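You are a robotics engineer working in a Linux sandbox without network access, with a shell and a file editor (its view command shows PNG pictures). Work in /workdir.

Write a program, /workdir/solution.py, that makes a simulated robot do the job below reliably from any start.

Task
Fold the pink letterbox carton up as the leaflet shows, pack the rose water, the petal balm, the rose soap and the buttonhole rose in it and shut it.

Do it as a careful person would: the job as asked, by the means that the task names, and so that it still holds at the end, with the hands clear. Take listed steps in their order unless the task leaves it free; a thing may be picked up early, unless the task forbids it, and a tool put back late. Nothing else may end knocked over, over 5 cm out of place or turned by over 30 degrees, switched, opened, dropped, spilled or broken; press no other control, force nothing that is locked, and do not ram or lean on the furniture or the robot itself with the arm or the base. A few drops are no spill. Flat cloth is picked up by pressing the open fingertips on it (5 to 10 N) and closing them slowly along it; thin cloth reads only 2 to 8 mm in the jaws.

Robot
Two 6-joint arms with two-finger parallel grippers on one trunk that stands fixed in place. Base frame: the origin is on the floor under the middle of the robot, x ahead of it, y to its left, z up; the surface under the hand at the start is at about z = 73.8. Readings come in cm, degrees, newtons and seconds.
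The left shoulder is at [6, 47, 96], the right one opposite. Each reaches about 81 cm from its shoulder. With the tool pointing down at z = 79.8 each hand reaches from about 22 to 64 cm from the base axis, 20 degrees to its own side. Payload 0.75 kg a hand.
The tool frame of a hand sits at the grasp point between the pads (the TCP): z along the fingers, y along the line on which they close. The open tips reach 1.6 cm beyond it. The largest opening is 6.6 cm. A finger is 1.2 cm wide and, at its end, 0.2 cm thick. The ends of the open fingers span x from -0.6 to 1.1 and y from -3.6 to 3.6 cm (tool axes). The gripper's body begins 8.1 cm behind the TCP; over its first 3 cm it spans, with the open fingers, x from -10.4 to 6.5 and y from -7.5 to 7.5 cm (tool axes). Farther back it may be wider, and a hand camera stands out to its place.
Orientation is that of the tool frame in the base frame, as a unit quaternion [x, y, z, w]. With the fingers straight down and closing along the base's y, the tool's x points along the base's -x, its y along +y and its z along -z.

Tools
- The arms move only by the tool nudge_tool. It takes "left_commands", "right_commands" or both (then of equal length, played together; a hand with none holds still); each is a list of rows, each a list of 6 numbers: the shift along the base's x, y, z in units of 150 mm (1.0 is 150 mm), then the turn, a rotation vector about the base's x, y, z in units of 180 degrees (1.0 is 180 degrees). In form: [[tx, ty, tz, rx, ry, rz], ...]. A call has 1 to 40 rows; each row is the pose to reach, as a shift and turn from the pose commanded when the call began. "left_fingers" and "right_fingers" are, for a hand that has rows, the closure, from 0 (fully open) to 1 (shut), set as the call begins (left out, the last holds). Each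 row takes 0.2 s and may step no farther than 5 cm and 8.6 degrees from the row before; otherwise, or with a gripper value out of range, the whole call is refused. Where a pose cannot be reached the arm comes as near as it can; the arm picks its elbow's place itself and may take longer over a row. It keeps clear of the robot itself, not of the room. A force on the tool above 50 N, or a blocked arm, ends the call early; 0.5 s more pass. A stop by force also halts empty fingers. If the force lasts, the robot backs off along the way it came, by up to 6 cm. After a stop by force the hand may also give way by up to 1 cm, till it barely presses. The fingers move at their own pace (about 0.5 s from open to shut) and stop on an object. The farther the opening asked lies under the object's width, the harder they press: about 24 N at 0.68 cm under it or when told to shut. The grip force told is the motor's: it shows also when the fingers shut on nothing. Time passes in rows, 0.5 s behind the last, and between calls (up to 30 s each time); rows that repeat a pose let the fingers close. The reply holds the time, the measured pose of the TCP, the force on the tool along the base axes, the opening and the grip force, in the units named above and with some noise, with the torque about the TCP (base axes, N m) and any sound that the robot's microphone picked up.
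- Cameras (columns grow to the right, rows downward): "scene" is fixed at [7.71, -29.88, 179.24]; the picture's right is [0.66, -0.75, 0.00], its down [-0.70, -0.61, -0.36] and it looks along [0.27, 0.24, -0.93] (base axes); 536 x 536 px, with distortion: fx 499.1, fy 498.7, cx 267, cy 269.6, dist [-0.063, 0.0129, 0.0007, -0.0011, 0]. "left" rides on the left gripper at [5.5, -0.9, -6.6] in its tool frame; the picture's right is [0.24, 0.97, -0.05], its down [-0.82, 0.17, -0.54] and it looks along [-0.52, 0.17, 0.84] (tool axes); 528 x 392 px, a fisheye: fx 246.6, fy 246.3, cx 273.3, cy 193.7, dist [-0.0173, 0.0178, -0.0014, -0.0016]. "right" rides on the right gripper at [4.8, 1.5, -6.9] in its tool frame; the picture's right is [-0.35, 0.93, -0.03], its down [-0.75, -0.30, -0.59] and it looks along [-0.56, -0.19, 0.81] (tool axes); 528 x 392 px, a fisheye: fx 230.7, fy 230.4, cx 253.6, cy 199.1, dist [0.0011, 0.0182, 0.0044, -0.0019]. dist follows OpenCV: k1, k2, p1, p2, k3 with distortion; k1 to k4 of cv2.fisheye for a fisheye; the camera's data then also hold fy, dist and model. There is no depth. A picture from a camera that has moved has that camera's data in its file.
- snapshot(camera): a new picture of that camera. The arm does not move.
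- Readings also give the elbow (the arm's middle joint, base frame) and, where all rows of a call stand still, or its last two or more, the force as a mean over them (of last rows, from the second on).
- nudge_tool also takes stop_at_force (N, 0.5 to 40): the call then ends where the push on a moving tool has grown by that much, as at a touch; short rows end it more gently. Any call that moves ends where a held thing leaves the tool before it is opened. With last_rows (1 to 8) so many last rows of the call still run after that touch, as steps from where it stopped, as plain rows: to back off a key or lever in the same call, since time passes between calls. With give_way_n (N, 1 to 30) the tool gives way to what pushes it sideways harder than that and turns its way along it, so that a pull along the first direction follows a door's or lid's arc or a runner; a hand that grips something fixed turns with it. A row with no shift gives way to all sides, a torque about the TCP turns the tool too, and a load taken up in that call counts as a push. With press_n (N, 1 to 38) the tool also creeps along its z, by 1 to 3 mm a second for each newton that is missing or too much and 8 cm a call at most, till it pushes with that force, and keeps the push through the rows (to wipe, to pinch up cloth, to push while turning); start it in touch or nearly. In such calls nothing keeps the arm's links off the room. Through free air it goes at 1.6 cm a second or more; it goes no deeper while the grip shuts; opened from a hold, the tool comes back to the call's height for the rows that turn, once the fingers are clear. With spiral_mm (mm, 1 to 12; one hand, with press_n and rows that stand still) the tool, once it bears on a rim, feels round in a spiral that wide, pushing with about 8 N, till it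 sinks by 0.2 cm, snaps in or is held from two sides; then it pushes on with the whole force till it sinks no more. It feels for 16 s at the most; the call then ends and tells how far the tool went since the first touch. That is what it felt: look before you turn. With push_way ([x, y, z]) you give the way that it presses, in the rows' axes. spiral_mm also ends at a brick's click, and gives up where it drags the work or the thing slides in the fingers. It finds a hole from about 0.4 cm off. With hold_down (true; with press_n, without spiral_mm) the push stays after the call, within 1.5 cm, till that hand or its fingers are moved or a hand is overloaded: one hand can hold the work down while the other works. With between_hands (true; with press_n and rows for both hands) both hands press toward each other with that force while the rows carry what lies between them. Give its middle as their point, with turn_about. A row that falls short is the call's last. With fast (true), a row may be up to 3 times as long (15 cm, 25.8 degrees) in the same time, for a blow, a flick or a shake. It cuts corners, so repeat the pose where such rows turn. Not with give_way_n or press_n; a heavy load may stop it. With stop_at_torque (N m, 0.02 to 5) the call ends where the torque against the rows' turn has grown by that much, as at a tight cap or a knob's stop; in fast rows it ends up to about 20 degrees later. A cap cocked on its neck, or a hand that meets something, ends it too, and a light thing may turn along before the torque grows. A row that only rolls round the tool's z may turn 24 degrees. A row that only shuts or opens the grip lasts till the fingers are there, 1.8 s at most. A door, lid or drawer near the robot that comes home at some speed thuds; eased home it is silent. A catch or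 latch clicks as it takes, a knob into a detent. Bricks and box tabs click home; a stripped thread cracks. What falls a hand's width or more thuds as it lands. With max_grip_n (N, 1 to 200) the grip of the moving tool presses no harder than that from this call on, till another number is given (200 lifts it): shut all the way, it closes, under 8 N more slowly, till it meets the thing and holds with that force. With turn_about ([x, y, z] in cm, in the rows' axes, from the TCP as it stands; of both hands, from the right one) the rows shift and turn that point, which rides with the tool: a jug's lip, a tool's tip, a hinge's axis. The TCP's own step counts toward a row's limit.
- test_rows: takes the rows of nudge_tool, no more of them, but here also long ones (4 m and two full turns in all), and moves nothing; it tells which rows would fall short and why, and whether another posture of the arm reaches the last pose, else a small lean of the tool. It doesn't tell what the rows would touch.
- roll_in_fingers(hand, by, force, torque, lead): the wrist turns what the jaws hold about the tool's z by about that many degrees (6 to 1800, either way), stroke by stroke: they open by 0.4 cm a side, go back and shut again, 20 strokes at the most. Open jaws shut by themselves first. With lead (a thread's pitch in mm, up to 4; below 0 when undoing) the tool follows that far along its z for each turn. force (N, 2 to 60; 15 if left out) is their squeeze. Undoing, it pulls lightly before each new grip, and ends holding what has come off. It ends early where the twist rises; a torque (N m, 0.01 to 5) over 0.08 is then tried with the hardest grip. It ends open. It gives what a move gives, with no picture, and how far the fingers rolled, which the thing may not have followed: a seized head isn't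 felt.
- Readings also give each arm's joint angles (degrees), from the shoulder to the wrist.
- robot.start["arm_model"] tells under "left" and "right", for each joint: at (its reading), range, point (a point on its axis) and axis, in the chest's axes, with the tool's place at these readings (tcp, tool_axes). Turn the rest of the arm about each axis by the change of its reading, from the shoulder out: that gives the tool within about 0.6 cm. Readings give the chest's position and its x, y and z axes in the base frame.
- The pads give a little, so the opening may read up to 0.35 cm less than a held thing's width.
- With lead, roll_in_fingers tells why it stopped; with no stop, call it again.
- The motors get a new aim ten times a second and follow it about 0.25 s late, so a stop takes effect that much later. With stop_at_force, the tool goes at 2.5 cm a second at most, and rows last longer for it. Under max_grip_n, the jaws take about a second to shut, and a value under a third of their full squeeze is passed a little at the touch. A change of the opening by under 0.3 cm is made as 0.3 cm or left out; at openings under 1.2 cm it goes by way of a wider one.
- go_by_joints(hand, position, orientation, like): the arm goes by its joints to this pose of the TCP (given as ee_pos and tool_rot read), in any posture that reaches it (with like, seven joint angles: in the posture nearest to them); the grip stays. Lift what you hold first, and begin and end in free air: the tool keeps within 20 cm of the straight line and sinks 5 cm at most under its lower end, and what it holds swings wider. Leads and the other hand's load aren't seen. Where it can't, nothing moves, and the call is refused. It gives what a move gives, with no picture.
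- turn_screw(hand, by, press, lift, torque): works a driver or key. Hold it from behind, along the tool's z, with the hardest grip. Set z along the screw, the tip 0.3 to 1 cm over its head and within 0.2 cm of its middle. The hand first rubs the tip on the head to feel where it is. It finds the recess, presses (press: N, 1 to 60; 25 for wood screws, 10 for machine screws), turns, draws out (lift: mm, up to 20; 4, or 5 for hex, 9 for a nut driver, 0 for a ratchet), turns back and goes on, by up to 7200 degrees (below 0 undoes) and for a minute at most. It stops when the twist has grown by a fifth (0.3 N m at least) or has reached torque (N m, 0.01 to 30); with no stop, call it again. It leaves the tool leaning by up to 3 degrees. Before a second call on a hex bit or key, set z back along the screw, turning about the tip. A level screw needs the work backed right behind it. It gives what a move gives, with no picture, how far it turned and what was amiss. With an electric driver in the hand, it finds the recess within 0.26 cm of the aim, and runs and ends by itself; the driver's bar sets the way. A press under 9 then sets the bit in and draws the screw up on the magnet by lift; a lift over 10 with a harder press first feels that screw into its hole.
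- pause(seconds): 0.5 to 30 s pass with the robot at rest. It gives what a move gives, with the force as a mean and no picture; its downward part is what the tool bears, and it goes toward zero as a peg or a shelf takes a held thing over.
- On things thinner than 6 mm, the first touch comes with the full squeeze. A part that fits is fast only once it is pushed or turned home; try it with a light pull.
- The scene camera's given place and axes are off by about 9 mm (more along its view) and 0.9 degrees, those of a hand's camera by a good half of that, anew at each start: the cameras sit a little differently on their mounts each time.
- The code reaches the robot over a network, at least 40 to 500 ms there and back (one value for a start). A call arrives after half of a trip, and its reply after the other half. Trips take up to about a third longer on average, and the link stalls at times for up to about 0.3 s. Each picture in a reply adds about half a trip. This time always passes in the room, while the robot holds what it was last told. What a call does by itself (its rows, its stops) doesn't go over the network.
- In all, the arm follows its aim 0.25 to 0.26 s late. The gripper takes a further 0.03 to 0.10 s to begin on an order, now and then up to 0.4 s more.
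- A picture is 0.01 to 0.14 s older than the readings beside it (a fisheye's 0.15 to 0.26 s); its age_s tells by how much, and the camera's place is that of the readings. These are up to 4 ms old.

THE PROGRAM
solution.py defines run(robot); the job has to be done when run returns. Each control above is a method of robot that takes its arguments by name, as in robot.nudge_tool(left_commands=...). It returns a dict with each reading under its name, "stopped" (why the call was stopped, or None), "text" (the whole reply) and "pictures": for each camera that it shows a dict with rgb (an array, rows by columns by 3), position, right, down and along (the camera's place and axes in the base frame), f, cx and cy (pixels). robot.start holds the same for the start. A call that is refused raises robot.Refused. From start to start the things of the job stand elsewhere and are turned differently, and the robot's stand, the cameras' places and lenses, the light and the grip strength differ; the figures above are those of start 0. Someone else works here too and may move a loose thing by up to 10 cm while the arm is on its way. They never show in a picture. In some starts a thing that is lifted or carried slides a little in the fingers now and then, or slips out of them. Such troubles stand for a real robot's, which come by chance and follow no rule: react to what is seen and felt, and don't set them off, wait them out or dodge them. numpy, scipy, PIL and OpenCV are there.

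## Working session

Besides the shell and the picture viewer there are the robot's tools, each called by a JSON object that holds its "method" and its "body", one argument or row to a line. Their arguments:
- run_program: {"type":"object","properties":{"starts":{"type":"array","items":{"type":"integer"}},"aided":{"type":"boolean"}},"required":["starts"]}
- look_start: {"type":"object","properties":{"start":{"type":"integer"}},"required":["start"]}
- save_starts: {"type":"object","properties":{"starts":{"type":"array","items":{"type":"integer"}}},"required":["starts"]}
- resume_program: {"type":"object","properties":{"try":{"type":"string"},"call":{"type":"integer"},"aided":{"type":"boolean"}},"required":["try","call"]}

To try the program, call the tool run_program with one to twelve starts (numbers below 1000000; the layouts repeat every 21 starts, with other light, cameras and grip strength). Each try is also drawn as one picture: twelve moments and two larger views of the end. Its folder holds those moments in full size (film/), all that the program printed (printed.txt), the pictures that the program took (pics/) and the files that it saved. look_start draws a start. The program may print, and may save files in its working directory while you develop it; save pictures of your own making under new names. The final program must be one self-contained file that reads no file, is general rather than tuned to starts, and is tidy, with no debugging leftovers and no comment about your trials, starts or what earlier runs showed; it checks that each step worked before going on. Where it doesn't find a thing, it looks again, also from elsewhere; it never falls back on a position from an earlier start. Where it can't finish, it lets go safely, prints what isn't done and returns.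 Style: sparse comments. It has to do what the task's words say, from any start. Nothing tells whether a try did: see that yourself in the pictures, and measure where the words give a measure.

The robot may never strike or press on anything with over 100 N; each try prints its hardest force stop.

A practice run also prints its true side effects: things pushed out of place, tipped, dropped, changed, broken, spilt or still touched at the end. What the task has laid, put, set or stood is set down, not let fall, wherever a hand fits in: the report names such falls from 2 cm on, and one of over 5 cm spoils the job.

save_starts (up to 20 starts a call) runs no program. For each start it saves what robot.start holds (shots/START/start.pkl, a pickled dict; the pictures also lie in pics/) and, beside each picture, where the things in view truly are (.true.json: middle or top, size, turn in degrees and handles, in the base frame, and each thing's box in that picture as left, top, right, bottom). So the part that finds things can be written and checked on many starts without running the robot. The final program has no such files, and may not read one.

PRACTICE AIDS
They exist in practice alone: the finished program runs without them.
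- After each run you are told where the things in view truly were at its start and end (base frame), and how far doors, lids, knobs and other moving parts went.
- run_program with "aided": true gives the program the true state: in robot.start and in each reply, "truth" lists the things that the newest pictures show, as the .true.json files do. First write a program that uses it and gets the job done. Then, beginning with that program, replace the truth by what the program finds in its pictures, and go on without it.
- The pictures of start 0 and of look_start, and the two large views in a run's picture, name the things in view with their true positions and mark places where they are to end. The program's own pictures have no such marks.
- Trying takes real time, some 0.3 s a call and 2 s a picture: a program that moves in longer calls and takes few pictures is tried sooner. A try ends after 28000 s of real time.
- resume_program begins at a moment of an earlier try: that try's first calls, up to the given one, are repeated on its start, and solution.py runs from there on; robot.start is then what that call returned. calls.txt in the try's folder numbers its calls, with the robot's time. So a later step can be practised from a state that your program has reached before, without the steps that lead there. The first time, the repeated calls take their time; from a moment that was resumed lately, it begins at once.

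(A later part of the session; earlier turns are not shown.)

View /workdir/v/s0.png

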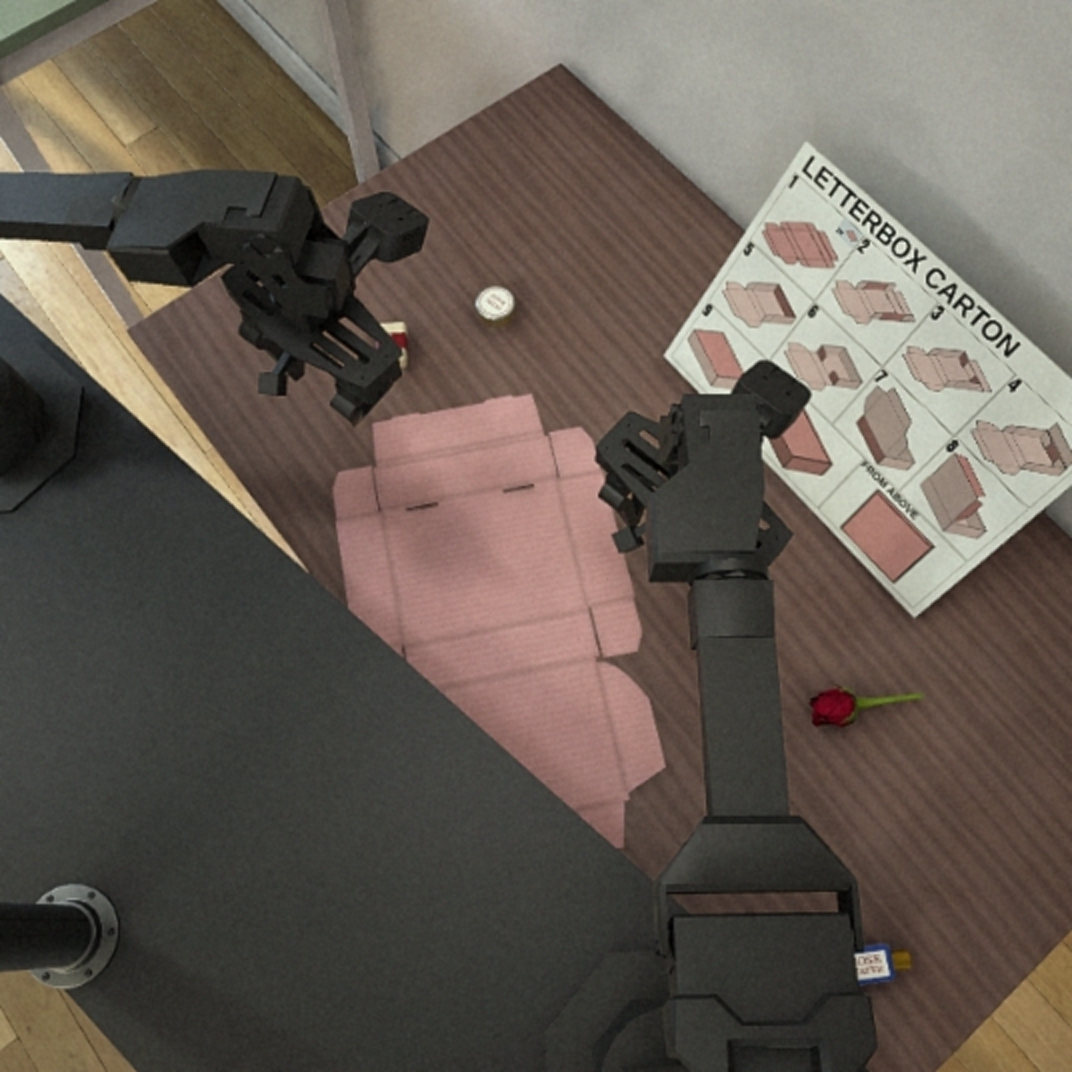

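View /workdir/v/m0.png

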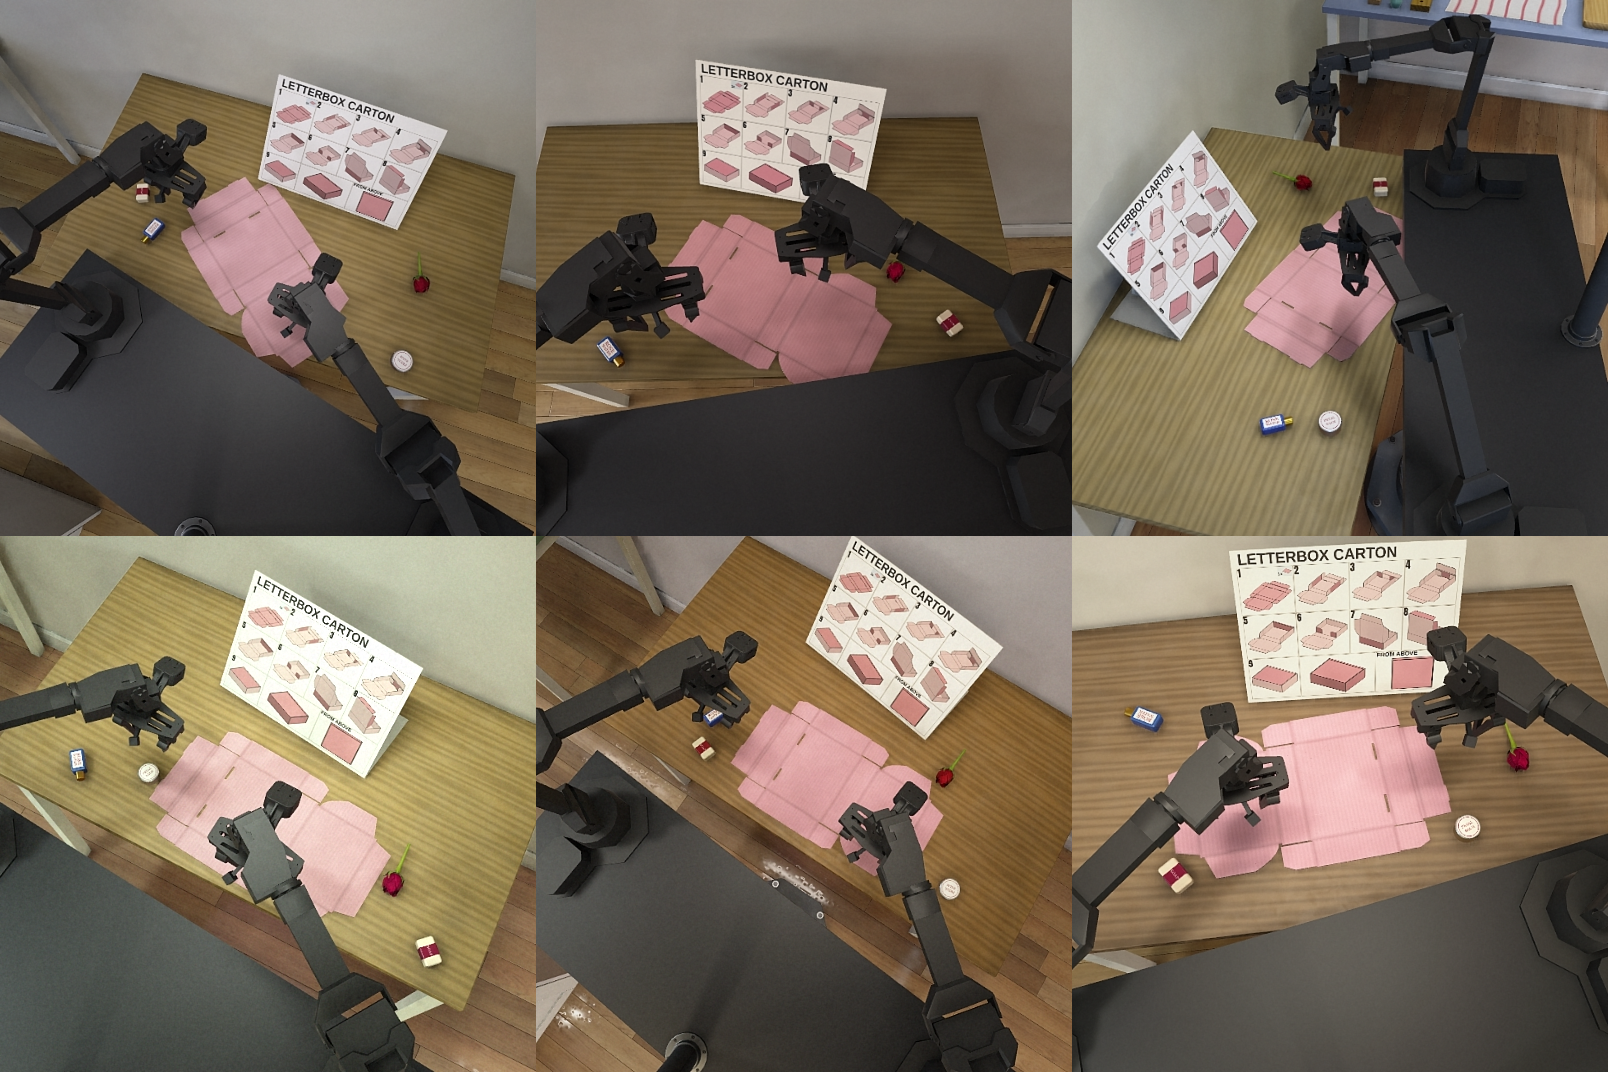

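View /workdir/v/m6.png

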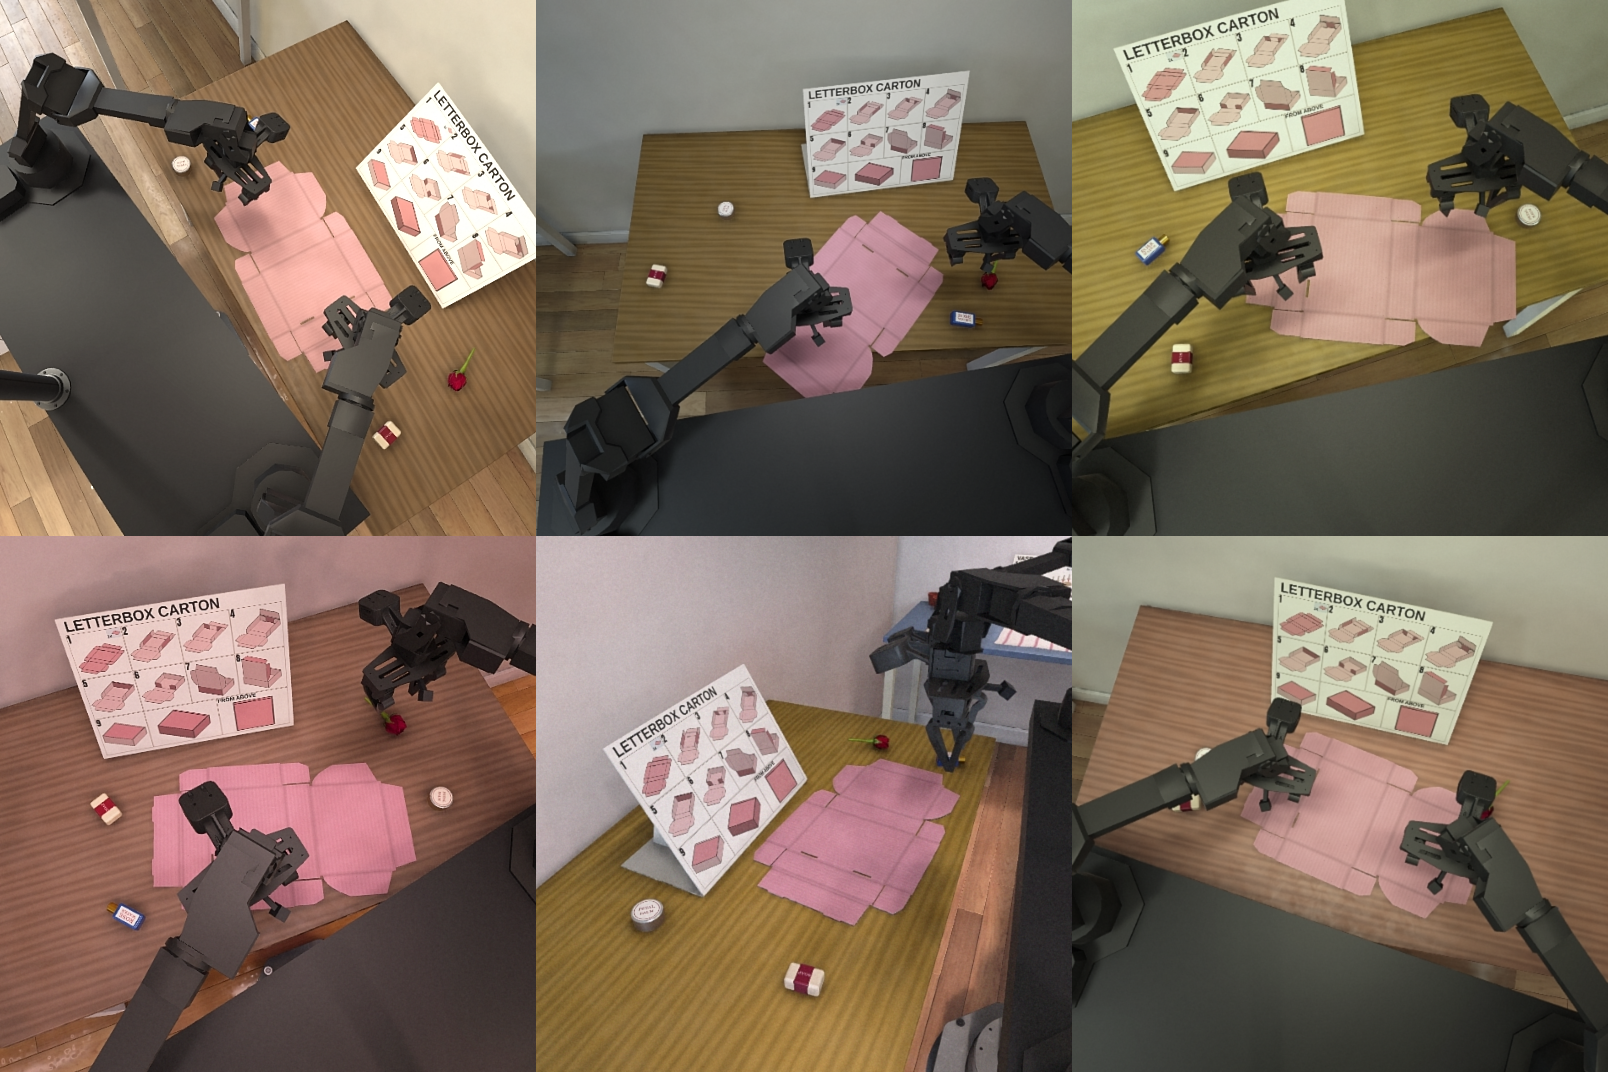

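View /workdir/v/m12.png

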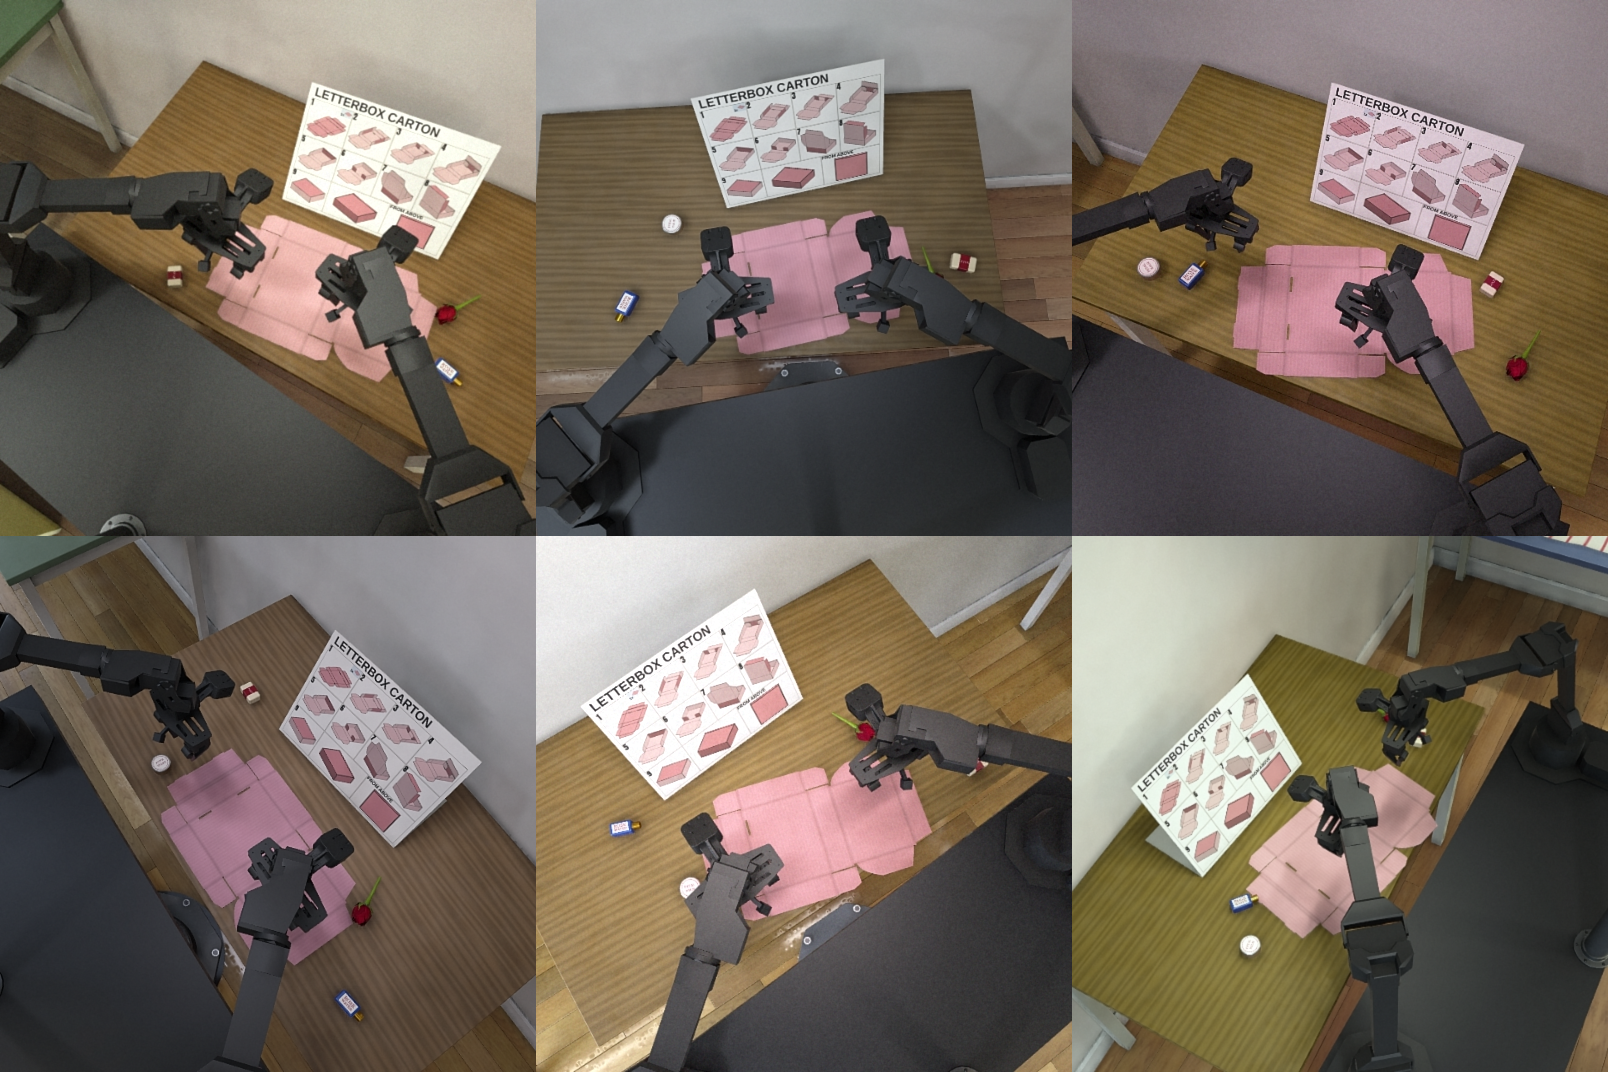

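```bash
cd /workdir && python3 -c "
import json,pickle,numpy as np,cv2
for i in [4,16,6]:
    T={}
    for c in ['scene','left','right']:
        for t in json.load(open(f'shots/{i}/pics/000_{c}.true.json'))['things']: T[t['name']]=t
    c=np.array(T['pink letterbox carton']['centre']); y=np.radians(T['pink letterbox carton']['yaw'])
    R=np.array([[np.cos(y),np.sin(y),0],[-np.sin(y),np.cos(y),0],[0,0,1]])
    print(i)
    for n,t in T.items():
        if 'pivot' in t: print('    ',n[21:],(R@(t['centre']-c)).round(1),'piv',(R@(t['pivot']-c)).round(1),'ax',(R@t['axis']).round(1),[(R@(h-c)).round(1) for h in t.get('handles',[])],t['shut_open'],t['now'])
        elif 'carton' not in n: print(n)
"
```

```text
4
rose water
petal balm
rose soap
buttonhole rose
      inner wall [ -0.1 -16.8   0. ] piv [ -0.1 -14.2   0. ] ax [-1.  0.  0.] [array([ -0.1, -18.6,   0. ])] [90.0, 0.0] -0.0
      wall top [ -0.1 -13.8   0. ] piv [ -0.1 -13.5   0. ] ax [-1.  0.  0.] [] [90.0, 0.0] -0.0
      front wall [ -0.  -10.8   0. ] piv [-0.1 -8.2  0. ] ax [-1.  0.  0.] [] [90.0, 0.0] -0.0
      right front ear [ 12.8 -10.9   0. ] piv [12.8 -7.9  0. ] ax [-1.  0.  0.] [array([ 12.3, -13.1,   0. ])] [90.0, 0.0] -0.0
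      left front ear [-12.8 -10.7   0. ] piv [-13.   -7.8   0. ] ax [-1.  0.  0.] [array([-11.8, -13. ,   0. ])] [90.0, 0.0] -0.0
      right side [12.8 -0.1  0. ] piv [10.1 -0.   0. ] ax [-0. -1.  0.] [] [90.0, 0.0] 0.0
      right back ear [12.8 10.6  0. ] piv [12.9  7.7  0. ] ax [ 1. -0.  0.] [array([12.5, 12.9,  0. ])] [90.0, 0.0] 0.0
      right lid wing [11.8 21.4  0. ] piv [ 9.8 21.1  0. ] ax [-0. -1.  0.] [array([13.5, 22.6,  0. ])] [90.0, 0.0] 0.0
      left side [-12.8   0.1   0. ] piv [-10.2   0.    0. ] ax [0. 1. 0.] [] [90.0, 0.0] 0.0
      back wall [ 0.  10.8  0. ] piv [0.1 8.1 0. ] ax [ 1. -0.  0.] [] [90.0, 0.0] -0.0
16
rose water
petal balm
rose soap
buttonhole rose
      wall top [ -0.1 -13.9   0. ] piv [ -0.1 -13.5   0. ] ax [-1. -0.  0.] [] [90.0, 0.0] -0.0
      front wall [ -0.1 -10.9   0. ] piv [ 0.  -8.2  0. ] ax [-1. -0.  0.] [] [90.0, 0.0] -0.0
      inner wall [ -0.1 -16.8   0. ] piv [ -0.1 -14.2   0. ] ax [-1. -0.  0.] [array([ -0.1, -18.6,   0. ])] [90.0, 0.0] -0.0
      right front ear [ 12.7 -10.9   0. ] piv [12.8 -7.9  0. ] ax [-1. -0.  0.] [array([ 12.3, -13.1,   0. ])] [90.0, 0.0] -0.0
      lid [ 0.1 21.1  0. ] piv [ 0.1 13.4  0. ] ax [1. 0. 0.] [] [90.0, 0.0] 0.0
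      right lid wing [11.8 21.4  0. ] piv [ 9.8 21.   0. ] ax [ 0. -1.  0.] [array([13.5, 22.6,  0. ])] [90.0, 0.0] 0.0
      right side [12.8 -0.1  0. ] piv [10.1 -0.1  0. ] ax [ 0. -1.  0.] [] [90.0, 0.0] 0.0
      lid flap [ 0.1 30.9  0. ] piv [ 0.1 28.7  0. ] ax [1. 0. 0.] [array([ 0.1, 32.4,  0. ])] [90.0, 0.0] 0.0
      left front ear [-12.9 -10.7   0. ] piv [-12.9  -7.8   0. ] ax [-1. -0.  0.] [array([-11.8, -13. ,   0. ])] [90.0, 0.0] -0.0
      back wall [-0.  10.8  0. ] piv [-0.   8.1  0. ] ax [1. 0. 0.] [] [90.0, 0.0] -0.0
6
rose water
petal balm
rose soap
buttonhole rose
      left lid wing [-11.6  21.6   0. ] piv [-9.6 21.1  0. ] ax [0. 1. 0.] [array([-13.2,  22.8,   0. ])] [90.0, 0.0] 0.0
      left back ear [-12.8  10.8   0. ] piv [-12.8   7.9   0. ] ax [ 1. -0.  0.] [array([-11.7,  13.1,   0. ])] [90.0, 0.0] 0.0
      lid [ 0.2 21.1  0. ] piv [ 0.  13.5  0. ] ax [ 1. -0.  0.] [] [90.0, 0.0] 0.0
      back wall [ 0.1 10.8  0. ] piv [-0.   8.1  0. ] ax [ 1. -0.  0.] [] [90.0, 0.0] -0.0
      inner wall [ -0.1 -16.8   0. ] piv [ -0.2 -14.2   0. ] ax [-1.  0.  0.] [array([ -0.2, -18.6,   0. ])] [90.0, 0.0] -0.0
      wall top [ -0.2 -13.9   0. ] piv [ -0.1 -13.5   0. ] ax [-1.  0.  0.] [] [90.0, 0.0] -0.0
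      lid flap [ 0.2 30.9  0. ] piv [ 0.2 28.7  0. ] ax [ 1. -0.  0.] [array([ 0.3, 32.4,  0. ])] [90.0, 0.0] 0.0
      front wall [ -0.2 -10.9   0. ] piv [-0.1 -8.1  0. ] ax [-1.  0.  0.] [] [90.0, 0.0] -0.0
      left front ear [-12.9 -10.7   0. ] piv [-13.   -7.8   0. ] ax [-1.  0.  0.] [array([-11.9, -13. ,   0. ])] [90.0, 0.0] -0.0
      left side [-12.9   0.1   0. ] piv [-10.1   0.1   0. ] ax [0. 1. 0.] [] [90.0, 0.0] 0.0
```

```bash
cd /workdir && mkdir -p dev && cat > dev/base0.py <<'EOF'
import numpy as np, cv2, time, pickle
from scipy.spatial.transform import Rotation as Rot
np.set_printoptions(precision=2, suppress=True, linewidth=160)
def unit(v):
    v=np.asarray(v,float); return v/np.linalg.norm(v)
def frame(z,x):
    z=unit(z); x=np.asarray(x,float); x=unit(x-z*(x@z)); return np.column_stack([x,np.cross(z,x),z])
DOWN=frame([0,0,-1],[-1,0,0])
class Bot:
    def __init__(s,robot):
        s.r=robot; s.last=robot.start
        s.cmd={h:s.pose(h) for h in('left','right')}
    def pose(s,h):
        return np.array(s.last[h+'_ee_pos'],float),Rot.from_quat(s.last[h+'_tool_rot']).as_matrix()
    def move(s,step=3.0,deg=7.0,hold=0,**kw):
        tg={h:kw.pop(h) for h in('left','right') if h in kw}
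        n=1; D={}
        for h,(p,R) in tg.items():
            p0,R0=s.cmd[h]
            D[h]=(np.asarray(p,float)-p0,np.degrees(Rot.from_matrix(R@R0.T).as_rotvec()))
            n=max(n,int(np.ceil(np.linalg.norm(D[h][0])/step)),int(np.ceil(np.linalg.norm(D[h][1])/deg)))
        for h in tg:
            rows=[list(np.r_[D[h][0]/15,D[h][1]/180]*min(1,(i+1)/n)) for i in range(n+hold)]
            kw[h+'_commands']=[[float(x) for x in r] for r in rows]
        s.last=s.r.nudge_tool(**kw)
        for h in tg: s.cmd[h]=(np.asarray(tg[h][0],float),tg[h][1])
        return s.last
EOF
cat dev/base0.py > solution.py; cat >> solution.py <<'EOF'
def run(robot):
    import os
    print(os.getcwd(), os.listdir('.'))
    print([k for k in dir(robot) if not k.startswith('_')])
    b=Bot(robot)
    r=b.move(left=([35,45,105],DOWN),right=([35,-45,105],DOWN))
    print(r['text']); print(list(r.keys()), list(r['pictures'].keys()))
    s=robot.snapshot(camera='scene'); print(s['text']); print(list(s.keys())); print(s.get('truth'))
    R=frame([0.3,0,-1],[-1,0,0])
    for p in ([55,-3,100],[60,-10,98],[60,4,98],[66,-10,106],[66,4,106]):
        r=b.move(right=(p,R),hold=2)
        print(p,r['right_ee_pos'],r['right_ft_force'],r['stopped'])
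        s=robot.snapshot(camera='right')
    print(robot.test_rows(right_commands=[[0,0,-0.5,0,0,0],[3,0,0,0,0,0]]))
EOF
```

```text
(no output)
```

{"method": "run_program", "body": {
  "starts": [14],
  "aided": true
}}

```text
start 14: the program ran to its end; ended at 12 s after 13 calls; force stops 0; side effects: none; picture: runs/003_start14/film.png
truly, at the start (base frame, cm): pink letterbox carton middle [42.5, 0.4, 74.3], turned -178.0 degrees; rose water middle [43.6, 39.8, 75.5], turned 146.0 degrees; pink letterbox carton inside top [42.5, 0.3, 74.5], turned -178.0 degrees; petal balm middle [62.7, 25.8, 75.4], turned -16.0 degrees; rose soap middle [39.6, -45.1, 75.3], turned 66.0 degrees; buttonhole rose middle [39.2, -37.1, 76.2], turned 78.0 degrees; pink letterbox carton right front ear middle [29.3, 10.7, 74.3], turned to -0.0 degrees (shut 90.0, open 0.0); pink letterbox carton front wall middle [42.1, 11.2, 74.3], turned to -0.0 degrees (shut 90.0, open 0.0); pink letterbox carton wall top middle [42.0, 14.2, 74.3], turned to -0.0 degrees (shut 90.0, open 0.0); pink letterbox carton right side middle [29.7, 0.0, 74.3], turned to 0.0 degrees (shut 90.0, open 0.0); pink letterbox carton inner wall middle [41.9, 17.2, 74.3], turned to -0.0 degrees (shut 90.0, open 0.0); pink letterbox carton right back ear middle [30.1, -10.8, 74.3], turned to 0.0 degrees (shut 90.0, open 0.0); pink letterbox carton right lid wing middle [31.5, -21.4, 74.3], turned to 0.0 degrees (shut 90.0, open 0.0); pink letterbox carton back wall middle [42.9, -10.4, 74.3], turned to -0.0 degrees (shut 90.0, open 0.0); pink letterbox carton lid middle [43.2, -20.7, 74.3], turned to 0.0 degrees (shut 90.0, open 0.0); pink letterbox carton left front ear middle [54.9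, 11.6, 74.3], turned to -0.0 degrees (shut 90.0, open 0.0)
truly, at the end (base frame, cm): pink letterbox carton middle [42.5, 0.4, 74.3], turned -178.0 degrees; rose water middle [43.6, 39.8, 75.5], turned 146.0 degrees; pink letterbox carton inside top [42.5, 0.3, 74.5], turned -178.0 degrees; petal balm middle [62.7, 25.8, 75.4], turned -16.0 degrees; rose soap middle [39.6, -45.1, 75.3], turned 66.0 degrees; buttonhole rose middle [39.2, -37.1, 76.2], turned 78.0 degrees; leaflet middle [75.5, -9.0, 87.5], turned -87.0 degrees; pink letterbox carton left lid wing middle [55.0, -20.6, 74.3], turned to 0.0 degrees (shut 90.0, open 0.0); pink letterbox carton left back ear middle [55.6, -9.9, 74.3], turned to 0.0 degrees (shut 90.0, open 0.0); pink letterbox carton lid middle [43.2, -20.7, 74.3], turned to 0.0 degrees (shut 90.0, open 0.0); pink letterbox carton back wall middle [42.9, -10.4, 74.3], turned to -0.0 degrees (shut 90.0, open 0.0); pink letterbox carton left side middle [55.3, 0.9, 74.3], turned to 0.0 degrees (shut 90.0, open 0.0); pink letterbox carton lid flap middle [43.6, -30.5, 74.3], turned to 0.0 degrees (shut 90.0, open 0.0); pink letterbox carton right lid wing middle [31.5, -21.4, 74.3], turned to 0.0 degrees (shut 90.0, open 0.0); pink letterbox carton right back ear middle [30.1, -10.8, 74.3], turned to 0.0 degrees (shut 90.0, open 0.0); pink letterbox carton left front ear middle [54.9, 11.6, 74.3], turned to -0.0 degrees (shut 90.0, open 0.0)
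truly, parts that move: pink letterbox carton right front ear turns from 90 (shut) to 0 (open) degrees: -0 at the start, -0 to -0 on the way, -0 at the end; pink letterbox carton front wall turns from 90 (shut) to 0 (open) degrees: -0 at the start, -0 to -0 on the way, -0 at the end; pink letterbox carton wall top turns from 90 (shut) to 0 (open) degrees: -0 at the start, -0 to -0 on the way, -0 at the end; pink letterbox carton right side turns from 90 (shut) to 0 (open) degrees: 0 at the start, 0 to 0 on the way, 0 at the end; pink letterbox carton inner wall turns from 90 (shut) to 0 (open) degrees: -0 at the start, -0 to -0 on the way, -0 at the end; pink letterbox carton right back ear turns from 90 (shut) to 0 (open) degrees: 0 at the start, 0 to 0 on the way, 0 at the end; pink letterbox carton right lid wing turns from 90 (shut) to 0 (open) degrees: 0 at the start, 0 to 0 on the way, 0 at the end; pink letterbox carton back wall turns from 90 (shut) to 0 (open) degrees: -0 at the start, -0 to -0 on the way, -0 at the end
: [17.6, 12.6], 'yaw': -178.0}, {'name': 'petal balm', 'centre': [62.7, 25.8, 75.4], 'size': [5.1, 5.1, 2.4], 'yaw': -16.0, 'tilt': 0, 'foot_top_z': [74.2, 76.6]}, {'name': 'rose soap', 'centre': [39.6, -45.1, 75.3], 'size': [6.0, 3.9, 2.1], 'yaw': 66.0, 'tilt': 0, 'foot_top_z': [74.2, 76.3]}, {'name': 'buttonhole rose', 'centre': [39.2, -37.1, 76.2], 'size': [4.0, 11.8, 4.5], 'yaw': 78.0, 'tilt': 105, 'foot_top_z': [73.4, 78.9]}, {'name': 'leaflet', 'centre': [75.5, -9.0, 87.5], 'size': [42.0, 19.3, 26.5], 'yaw': -87.0, 'tilt': 0, 'foot_top_z': [74.2, 100.7]}, {'name': 'pink letterbox carton left lid wing', 'centre': [55.0, -20.6, 74.3], 'handles': [[56.7, -21.8, 74.3]], 'moves': 'turns', 'axis': [0.04, -1.0, 0.0], 'pivot': [52.9, -20.4, 74.3],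 'now': 0.0, 'shut_open': [90.0, 0.0]}, {'name': 'pink letterbox carton left back ear', 'centre': [55.6, -9.9, 74.3], 'handles': [[54.7, -12.2, 74.3]], 'moves': 'turns', 'axis': [-1.0, -0.04, 0.0], 'pivot': [55.6, -6.9, 74.3], 'now': 0.0, 'shut_open': [90.0, 0.0]}, {'name': 'pink letterbox carton lid', 'centre': [43.2, -20.7, 74.3], 'moves': 'turns', 'axis': [-1.0, -0.04, 0.0], 'pivot': [42.9, -13.0, 74.3], 'now': 0.0, 'shut_open': [90.0, 0.0]}, {'name': 'pink letterbox carton back wall', 'centre': [42.9, -10.4, 74.3], 'moves': 'turns', 'axis': [-1.0, -0.04, 0.0], 'pivot': [42.8, -7.7, 74.3], 'now': -0.0, 'shut_open': [90.0, 0.0]}, {'name': 'pink letterbox carton left side', 'centre': [55.3, 0.9, 74.3], 'moves': 'turns', 'axis': [0.04, -1.0, 0.0], 'pivot': [52.6, 0.8, 74.3], 'now': 0.0, 'shut_open': [90.0, 0.0]}, {'name': 'pink letterbox carton lid flap', 'centre': [43.6, -30.5, 74.3], 'handles': [[43.6, -32.0, 74.3]], 'moves': 'turns', 'axis': [-1.0, -0.04, 0.0], 'pivot': [43.5, -28.3, 74.3], 'now': 0.0, 'shut_open': [90.0, 0.0]}, {'name': 'pink letterbox carton right lid wing', 'centre': [31.5, -21.4, 74.3], 'handles': [[29.9, -22.7, 74.3]], 'moves': 'turns', 'axis': [-0.04, 1.0, 0.0], 'pivot': [33.5, -21.0, 74.3], 'now': 0.0, 'shut_open': [90.0, 0.0]}, {'name': 'pink letterbox carton right back ear', 'centre': [30.1, -10.8, 74.3], 'handles': [[30.6, -13.0, 74.3]], 'moves': 'turns', 'axis': [-1.0, -0.04, 0.0], 'pivot': [29.9, -7.8, 74.3], 'now': 0.0, 'shut_open': [90.0, 0.0]}, {'name': 'pink letterbox carton left front ear', 'centre': [54.9, 11.6, 74.3], 'handles': [[53.7, 13.9, 74.3]], 'moves': 'turns', 'axis': [1.0, 0.04, 0.0], 'pivot': [55.1, 8.7, 74.3], 'now': -0.0, 'shut_open': [90.0, 0.0]}], 'pictures': {}}
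```

```bash
cd /workdir && ls -R runs/003_start14 | head -50; cut -c1-400 runs/003_start14/printed.txt; cat runs/003_start14/calls.txt | cut -c1-200
```

```text
runs/003_start14:
calls.txt
film
film.png
pics
printed.txt
solution.py

runs/003_start14/film:
00_0s.png
01_0s.png
02_3s.png
03_3s.png
04_3s.png
05_3s.png
06_8s.png
07_8s.png
08_8s.png
09_8s.png
10_12s.png
11_12s.png

runs/003_start14/pics:
000_left.json
000_left.png
000_right.json
000_right.png
000_scene.json
000_scene.png
002_scene.json
002_scene.png
004_right.json
004_right.png
007_right.json
007_right.png
009_right.json
009_right.png
011_right.json
011_right.png
013_right.json
013_right.png
/workdir/runs/003_start14 ['.link', 'solution.py', 'printed.txt', 'pics']
['Refused', 'start']
time_s: 3.1
left_ee_pos: [35.38, 44.94, 105.19]
left_tool_rot: [0.001, 1.0, -0.008, -0.006]
left_ft_force: [7.8, -0.5, 2.2]
left_moment: [0.02, -0.23, 0.04]
left_opening: 6.6
left_finger_force: 0.1
left_joint angles: [3.4, -11.8, 0.0, 104.5, 0.9, 88.0, 3.2]
left_elbow: [5.71, 46.99, 126.59]
right_ee_pos: [35.2, -44.96, 105.11]
right_tool_rot: [0.0, 1.0, 0.003, -0.008]
right_ft_force: [7.7, 1.1, 3.4]
right_moment: [-0.08, 0.18, -0.05]
right_opening: 6.6
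right_finger_force: 0.1
right_joint angles: [3.7, -11.9, 0.0, 104.8, 0.5, 88.1, 3.6]
right_elbow: [5.59, -47.01, 126.6]
left joints allow a turn about the tool's z of: [170.0, -170.0]
right joints allow a turn about the tool's z of: [170.0, -170.0]
chest position: [-0.0, -0.01, 96.0]
chest axes: [[1.0, 0.0, 0.0], [0.0, 1.0, 0.0], [0.0, 0.0, 1.0]]
['stopped', 'text', 'time_s', 'left_ee_pos', 'left_tool_rot', 'left_ft_force', 'left_moment', 'left_opening', 'left_finger_force', 'left_joint angles', 'left_elbow', 'right_ee_pos', 'right_tool_rot', 'right_ft_force', 'right_moment', 'right_opening', 'right_finger_force', 'right_joint angles', 'right_elbow', "left joints allow a turn about the tool's z of", "right joints allow a turn about the too
taken
['stopped', 'text', 'taken', 'truth', 'pictures']
[{'name': 'pink letterbox carton', 'centre': [42.5, 0.4, 74.3], 'size': [20.3, 16.3, 0.3], 'yaw': -178.0, 'tilt': 0, 'foot_top_z': [74.2, 74.5]}, {'name': 'rose water', 'centre': [43.6, 39.8, 75.5], 'size': [7.7, 3.4, 2.7], 'yaw': 146.0, 'tilt': 0, 'foot_top_z': [74.2, 76.9]}, {'name': 'pink letterbox carton inside', 'top': [42.5, 0.3, 74.5], 'size': [17.6, 12.6], 'yaw': -178.0}, {'name': 'petal b
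[55, -3, 100] [52.03, -9.46, 100.77] [-4.3, -5.5, -1.1] None
[60, -10, 98] [56.87, -16.26, 96.34] [13.2, 9.0, 2.4] None
[60, 4, 98] [56.9, -14.2, 98.57] [-6.5, -4.3, -2.1] None
[66, -10, 106] [58.6, -18.77, 101.09] [-3.9, -2.2, 1.1] None
[66, 4, 106] [58.6, -18.76, 101.09] [-3.2, -3.0, 0.5] None
{'stopped': None, 'text': 'right hand would fall short: row 2 (row 2: the arm is stretched; short by 42.7 cm and 0.0 degrees; no clear posture reaches the last pose from here)', 'right hand would fall short': 'row 2 (row 2: the arm is stretched; short by 42.7 cm and 0.0 degrees; no clear posture reaches the last pose from here)', 'truth': [{'name': 'pink letterbox carton', 'centre': [42.5, 0.4, 74
1 3.1 s nudge_tool
2 3.2 s snapshot
3 6.7 s nudge_tool
4 6.8 s snapshot
5 8.4 s nudge_tool
6 8.4 s snapshot
7 9.3 s nudge_tool
8 9.4 s snapshot
9 10.6 s nudge_tool
10 10.7 s snapshot
11 11.5 s nudge_tool
12 11.6 s snapshot
13 11.7 s test_rows
```

View /workdir/runs/003_start14/film.png

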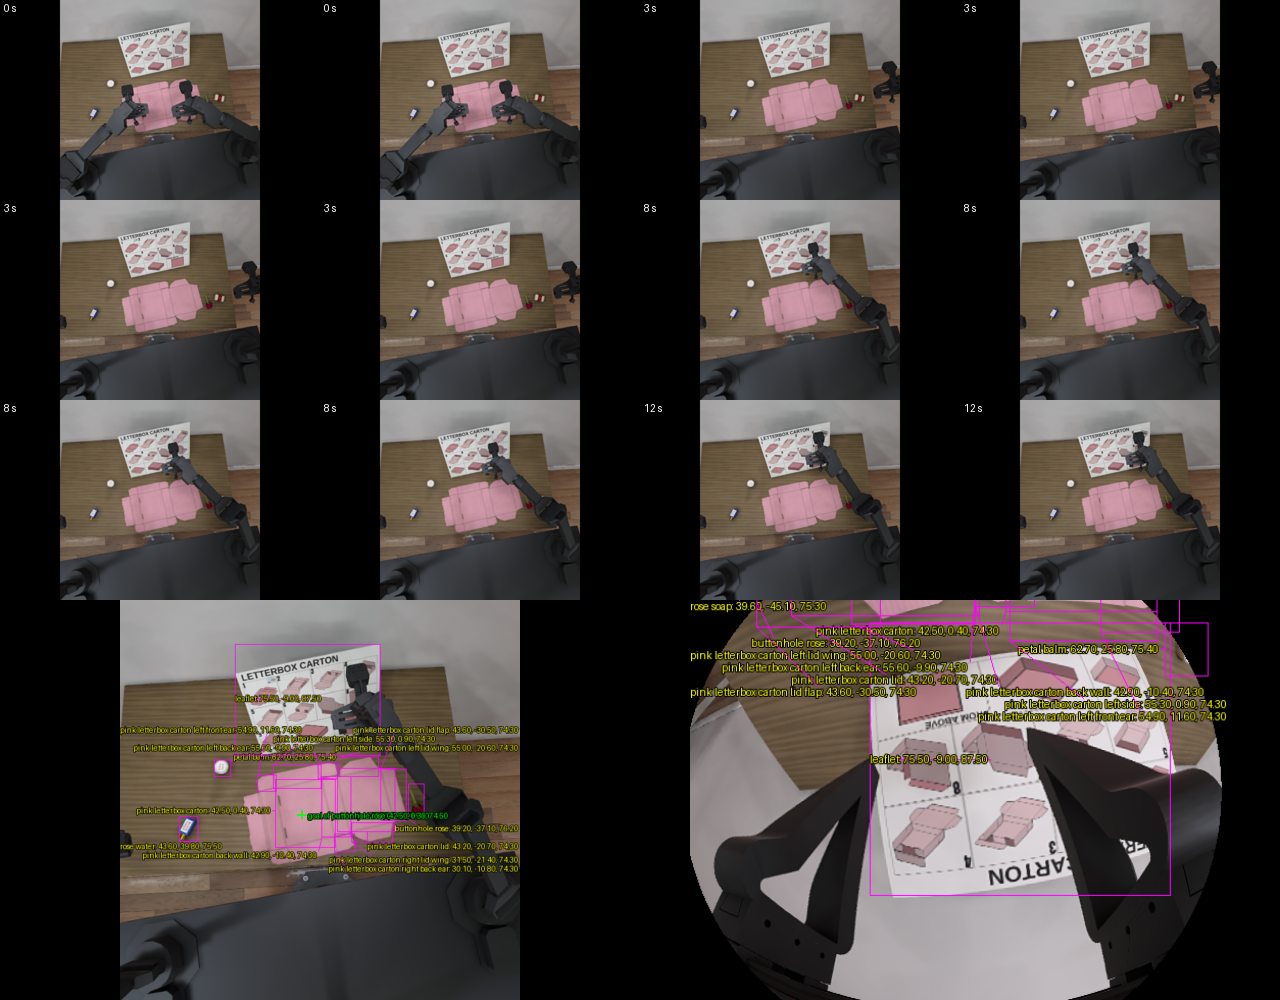

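```bash
cd /workdir && python3 -c "
import cv2,numpy as np
a=[cv2.resize(cv2.imread(f'runs/003_start14/pics/{k}_right.png')[::-1,::-1],None,fx=1.6,fy=1.6,interpolation=cv2.INTER_CUBIC) for k in ['004','007','009','011']]
cv2.imwrite('v/a.png',np.vstack([np.hstack(a[:2]),np.hstack(a[2:])]))
import pickle
s=pickle.load(open('shots/6/start.pkl','rb'))['pictures']['scene']['rgb'][0:175,150:400,::-1]
cv2.imwrite('v/b.png',cv2.resize(s,None,fx=6,fy=6,interpolation=cv2.INTER_LANCZOS4))
"
```

```text
(no output)
```

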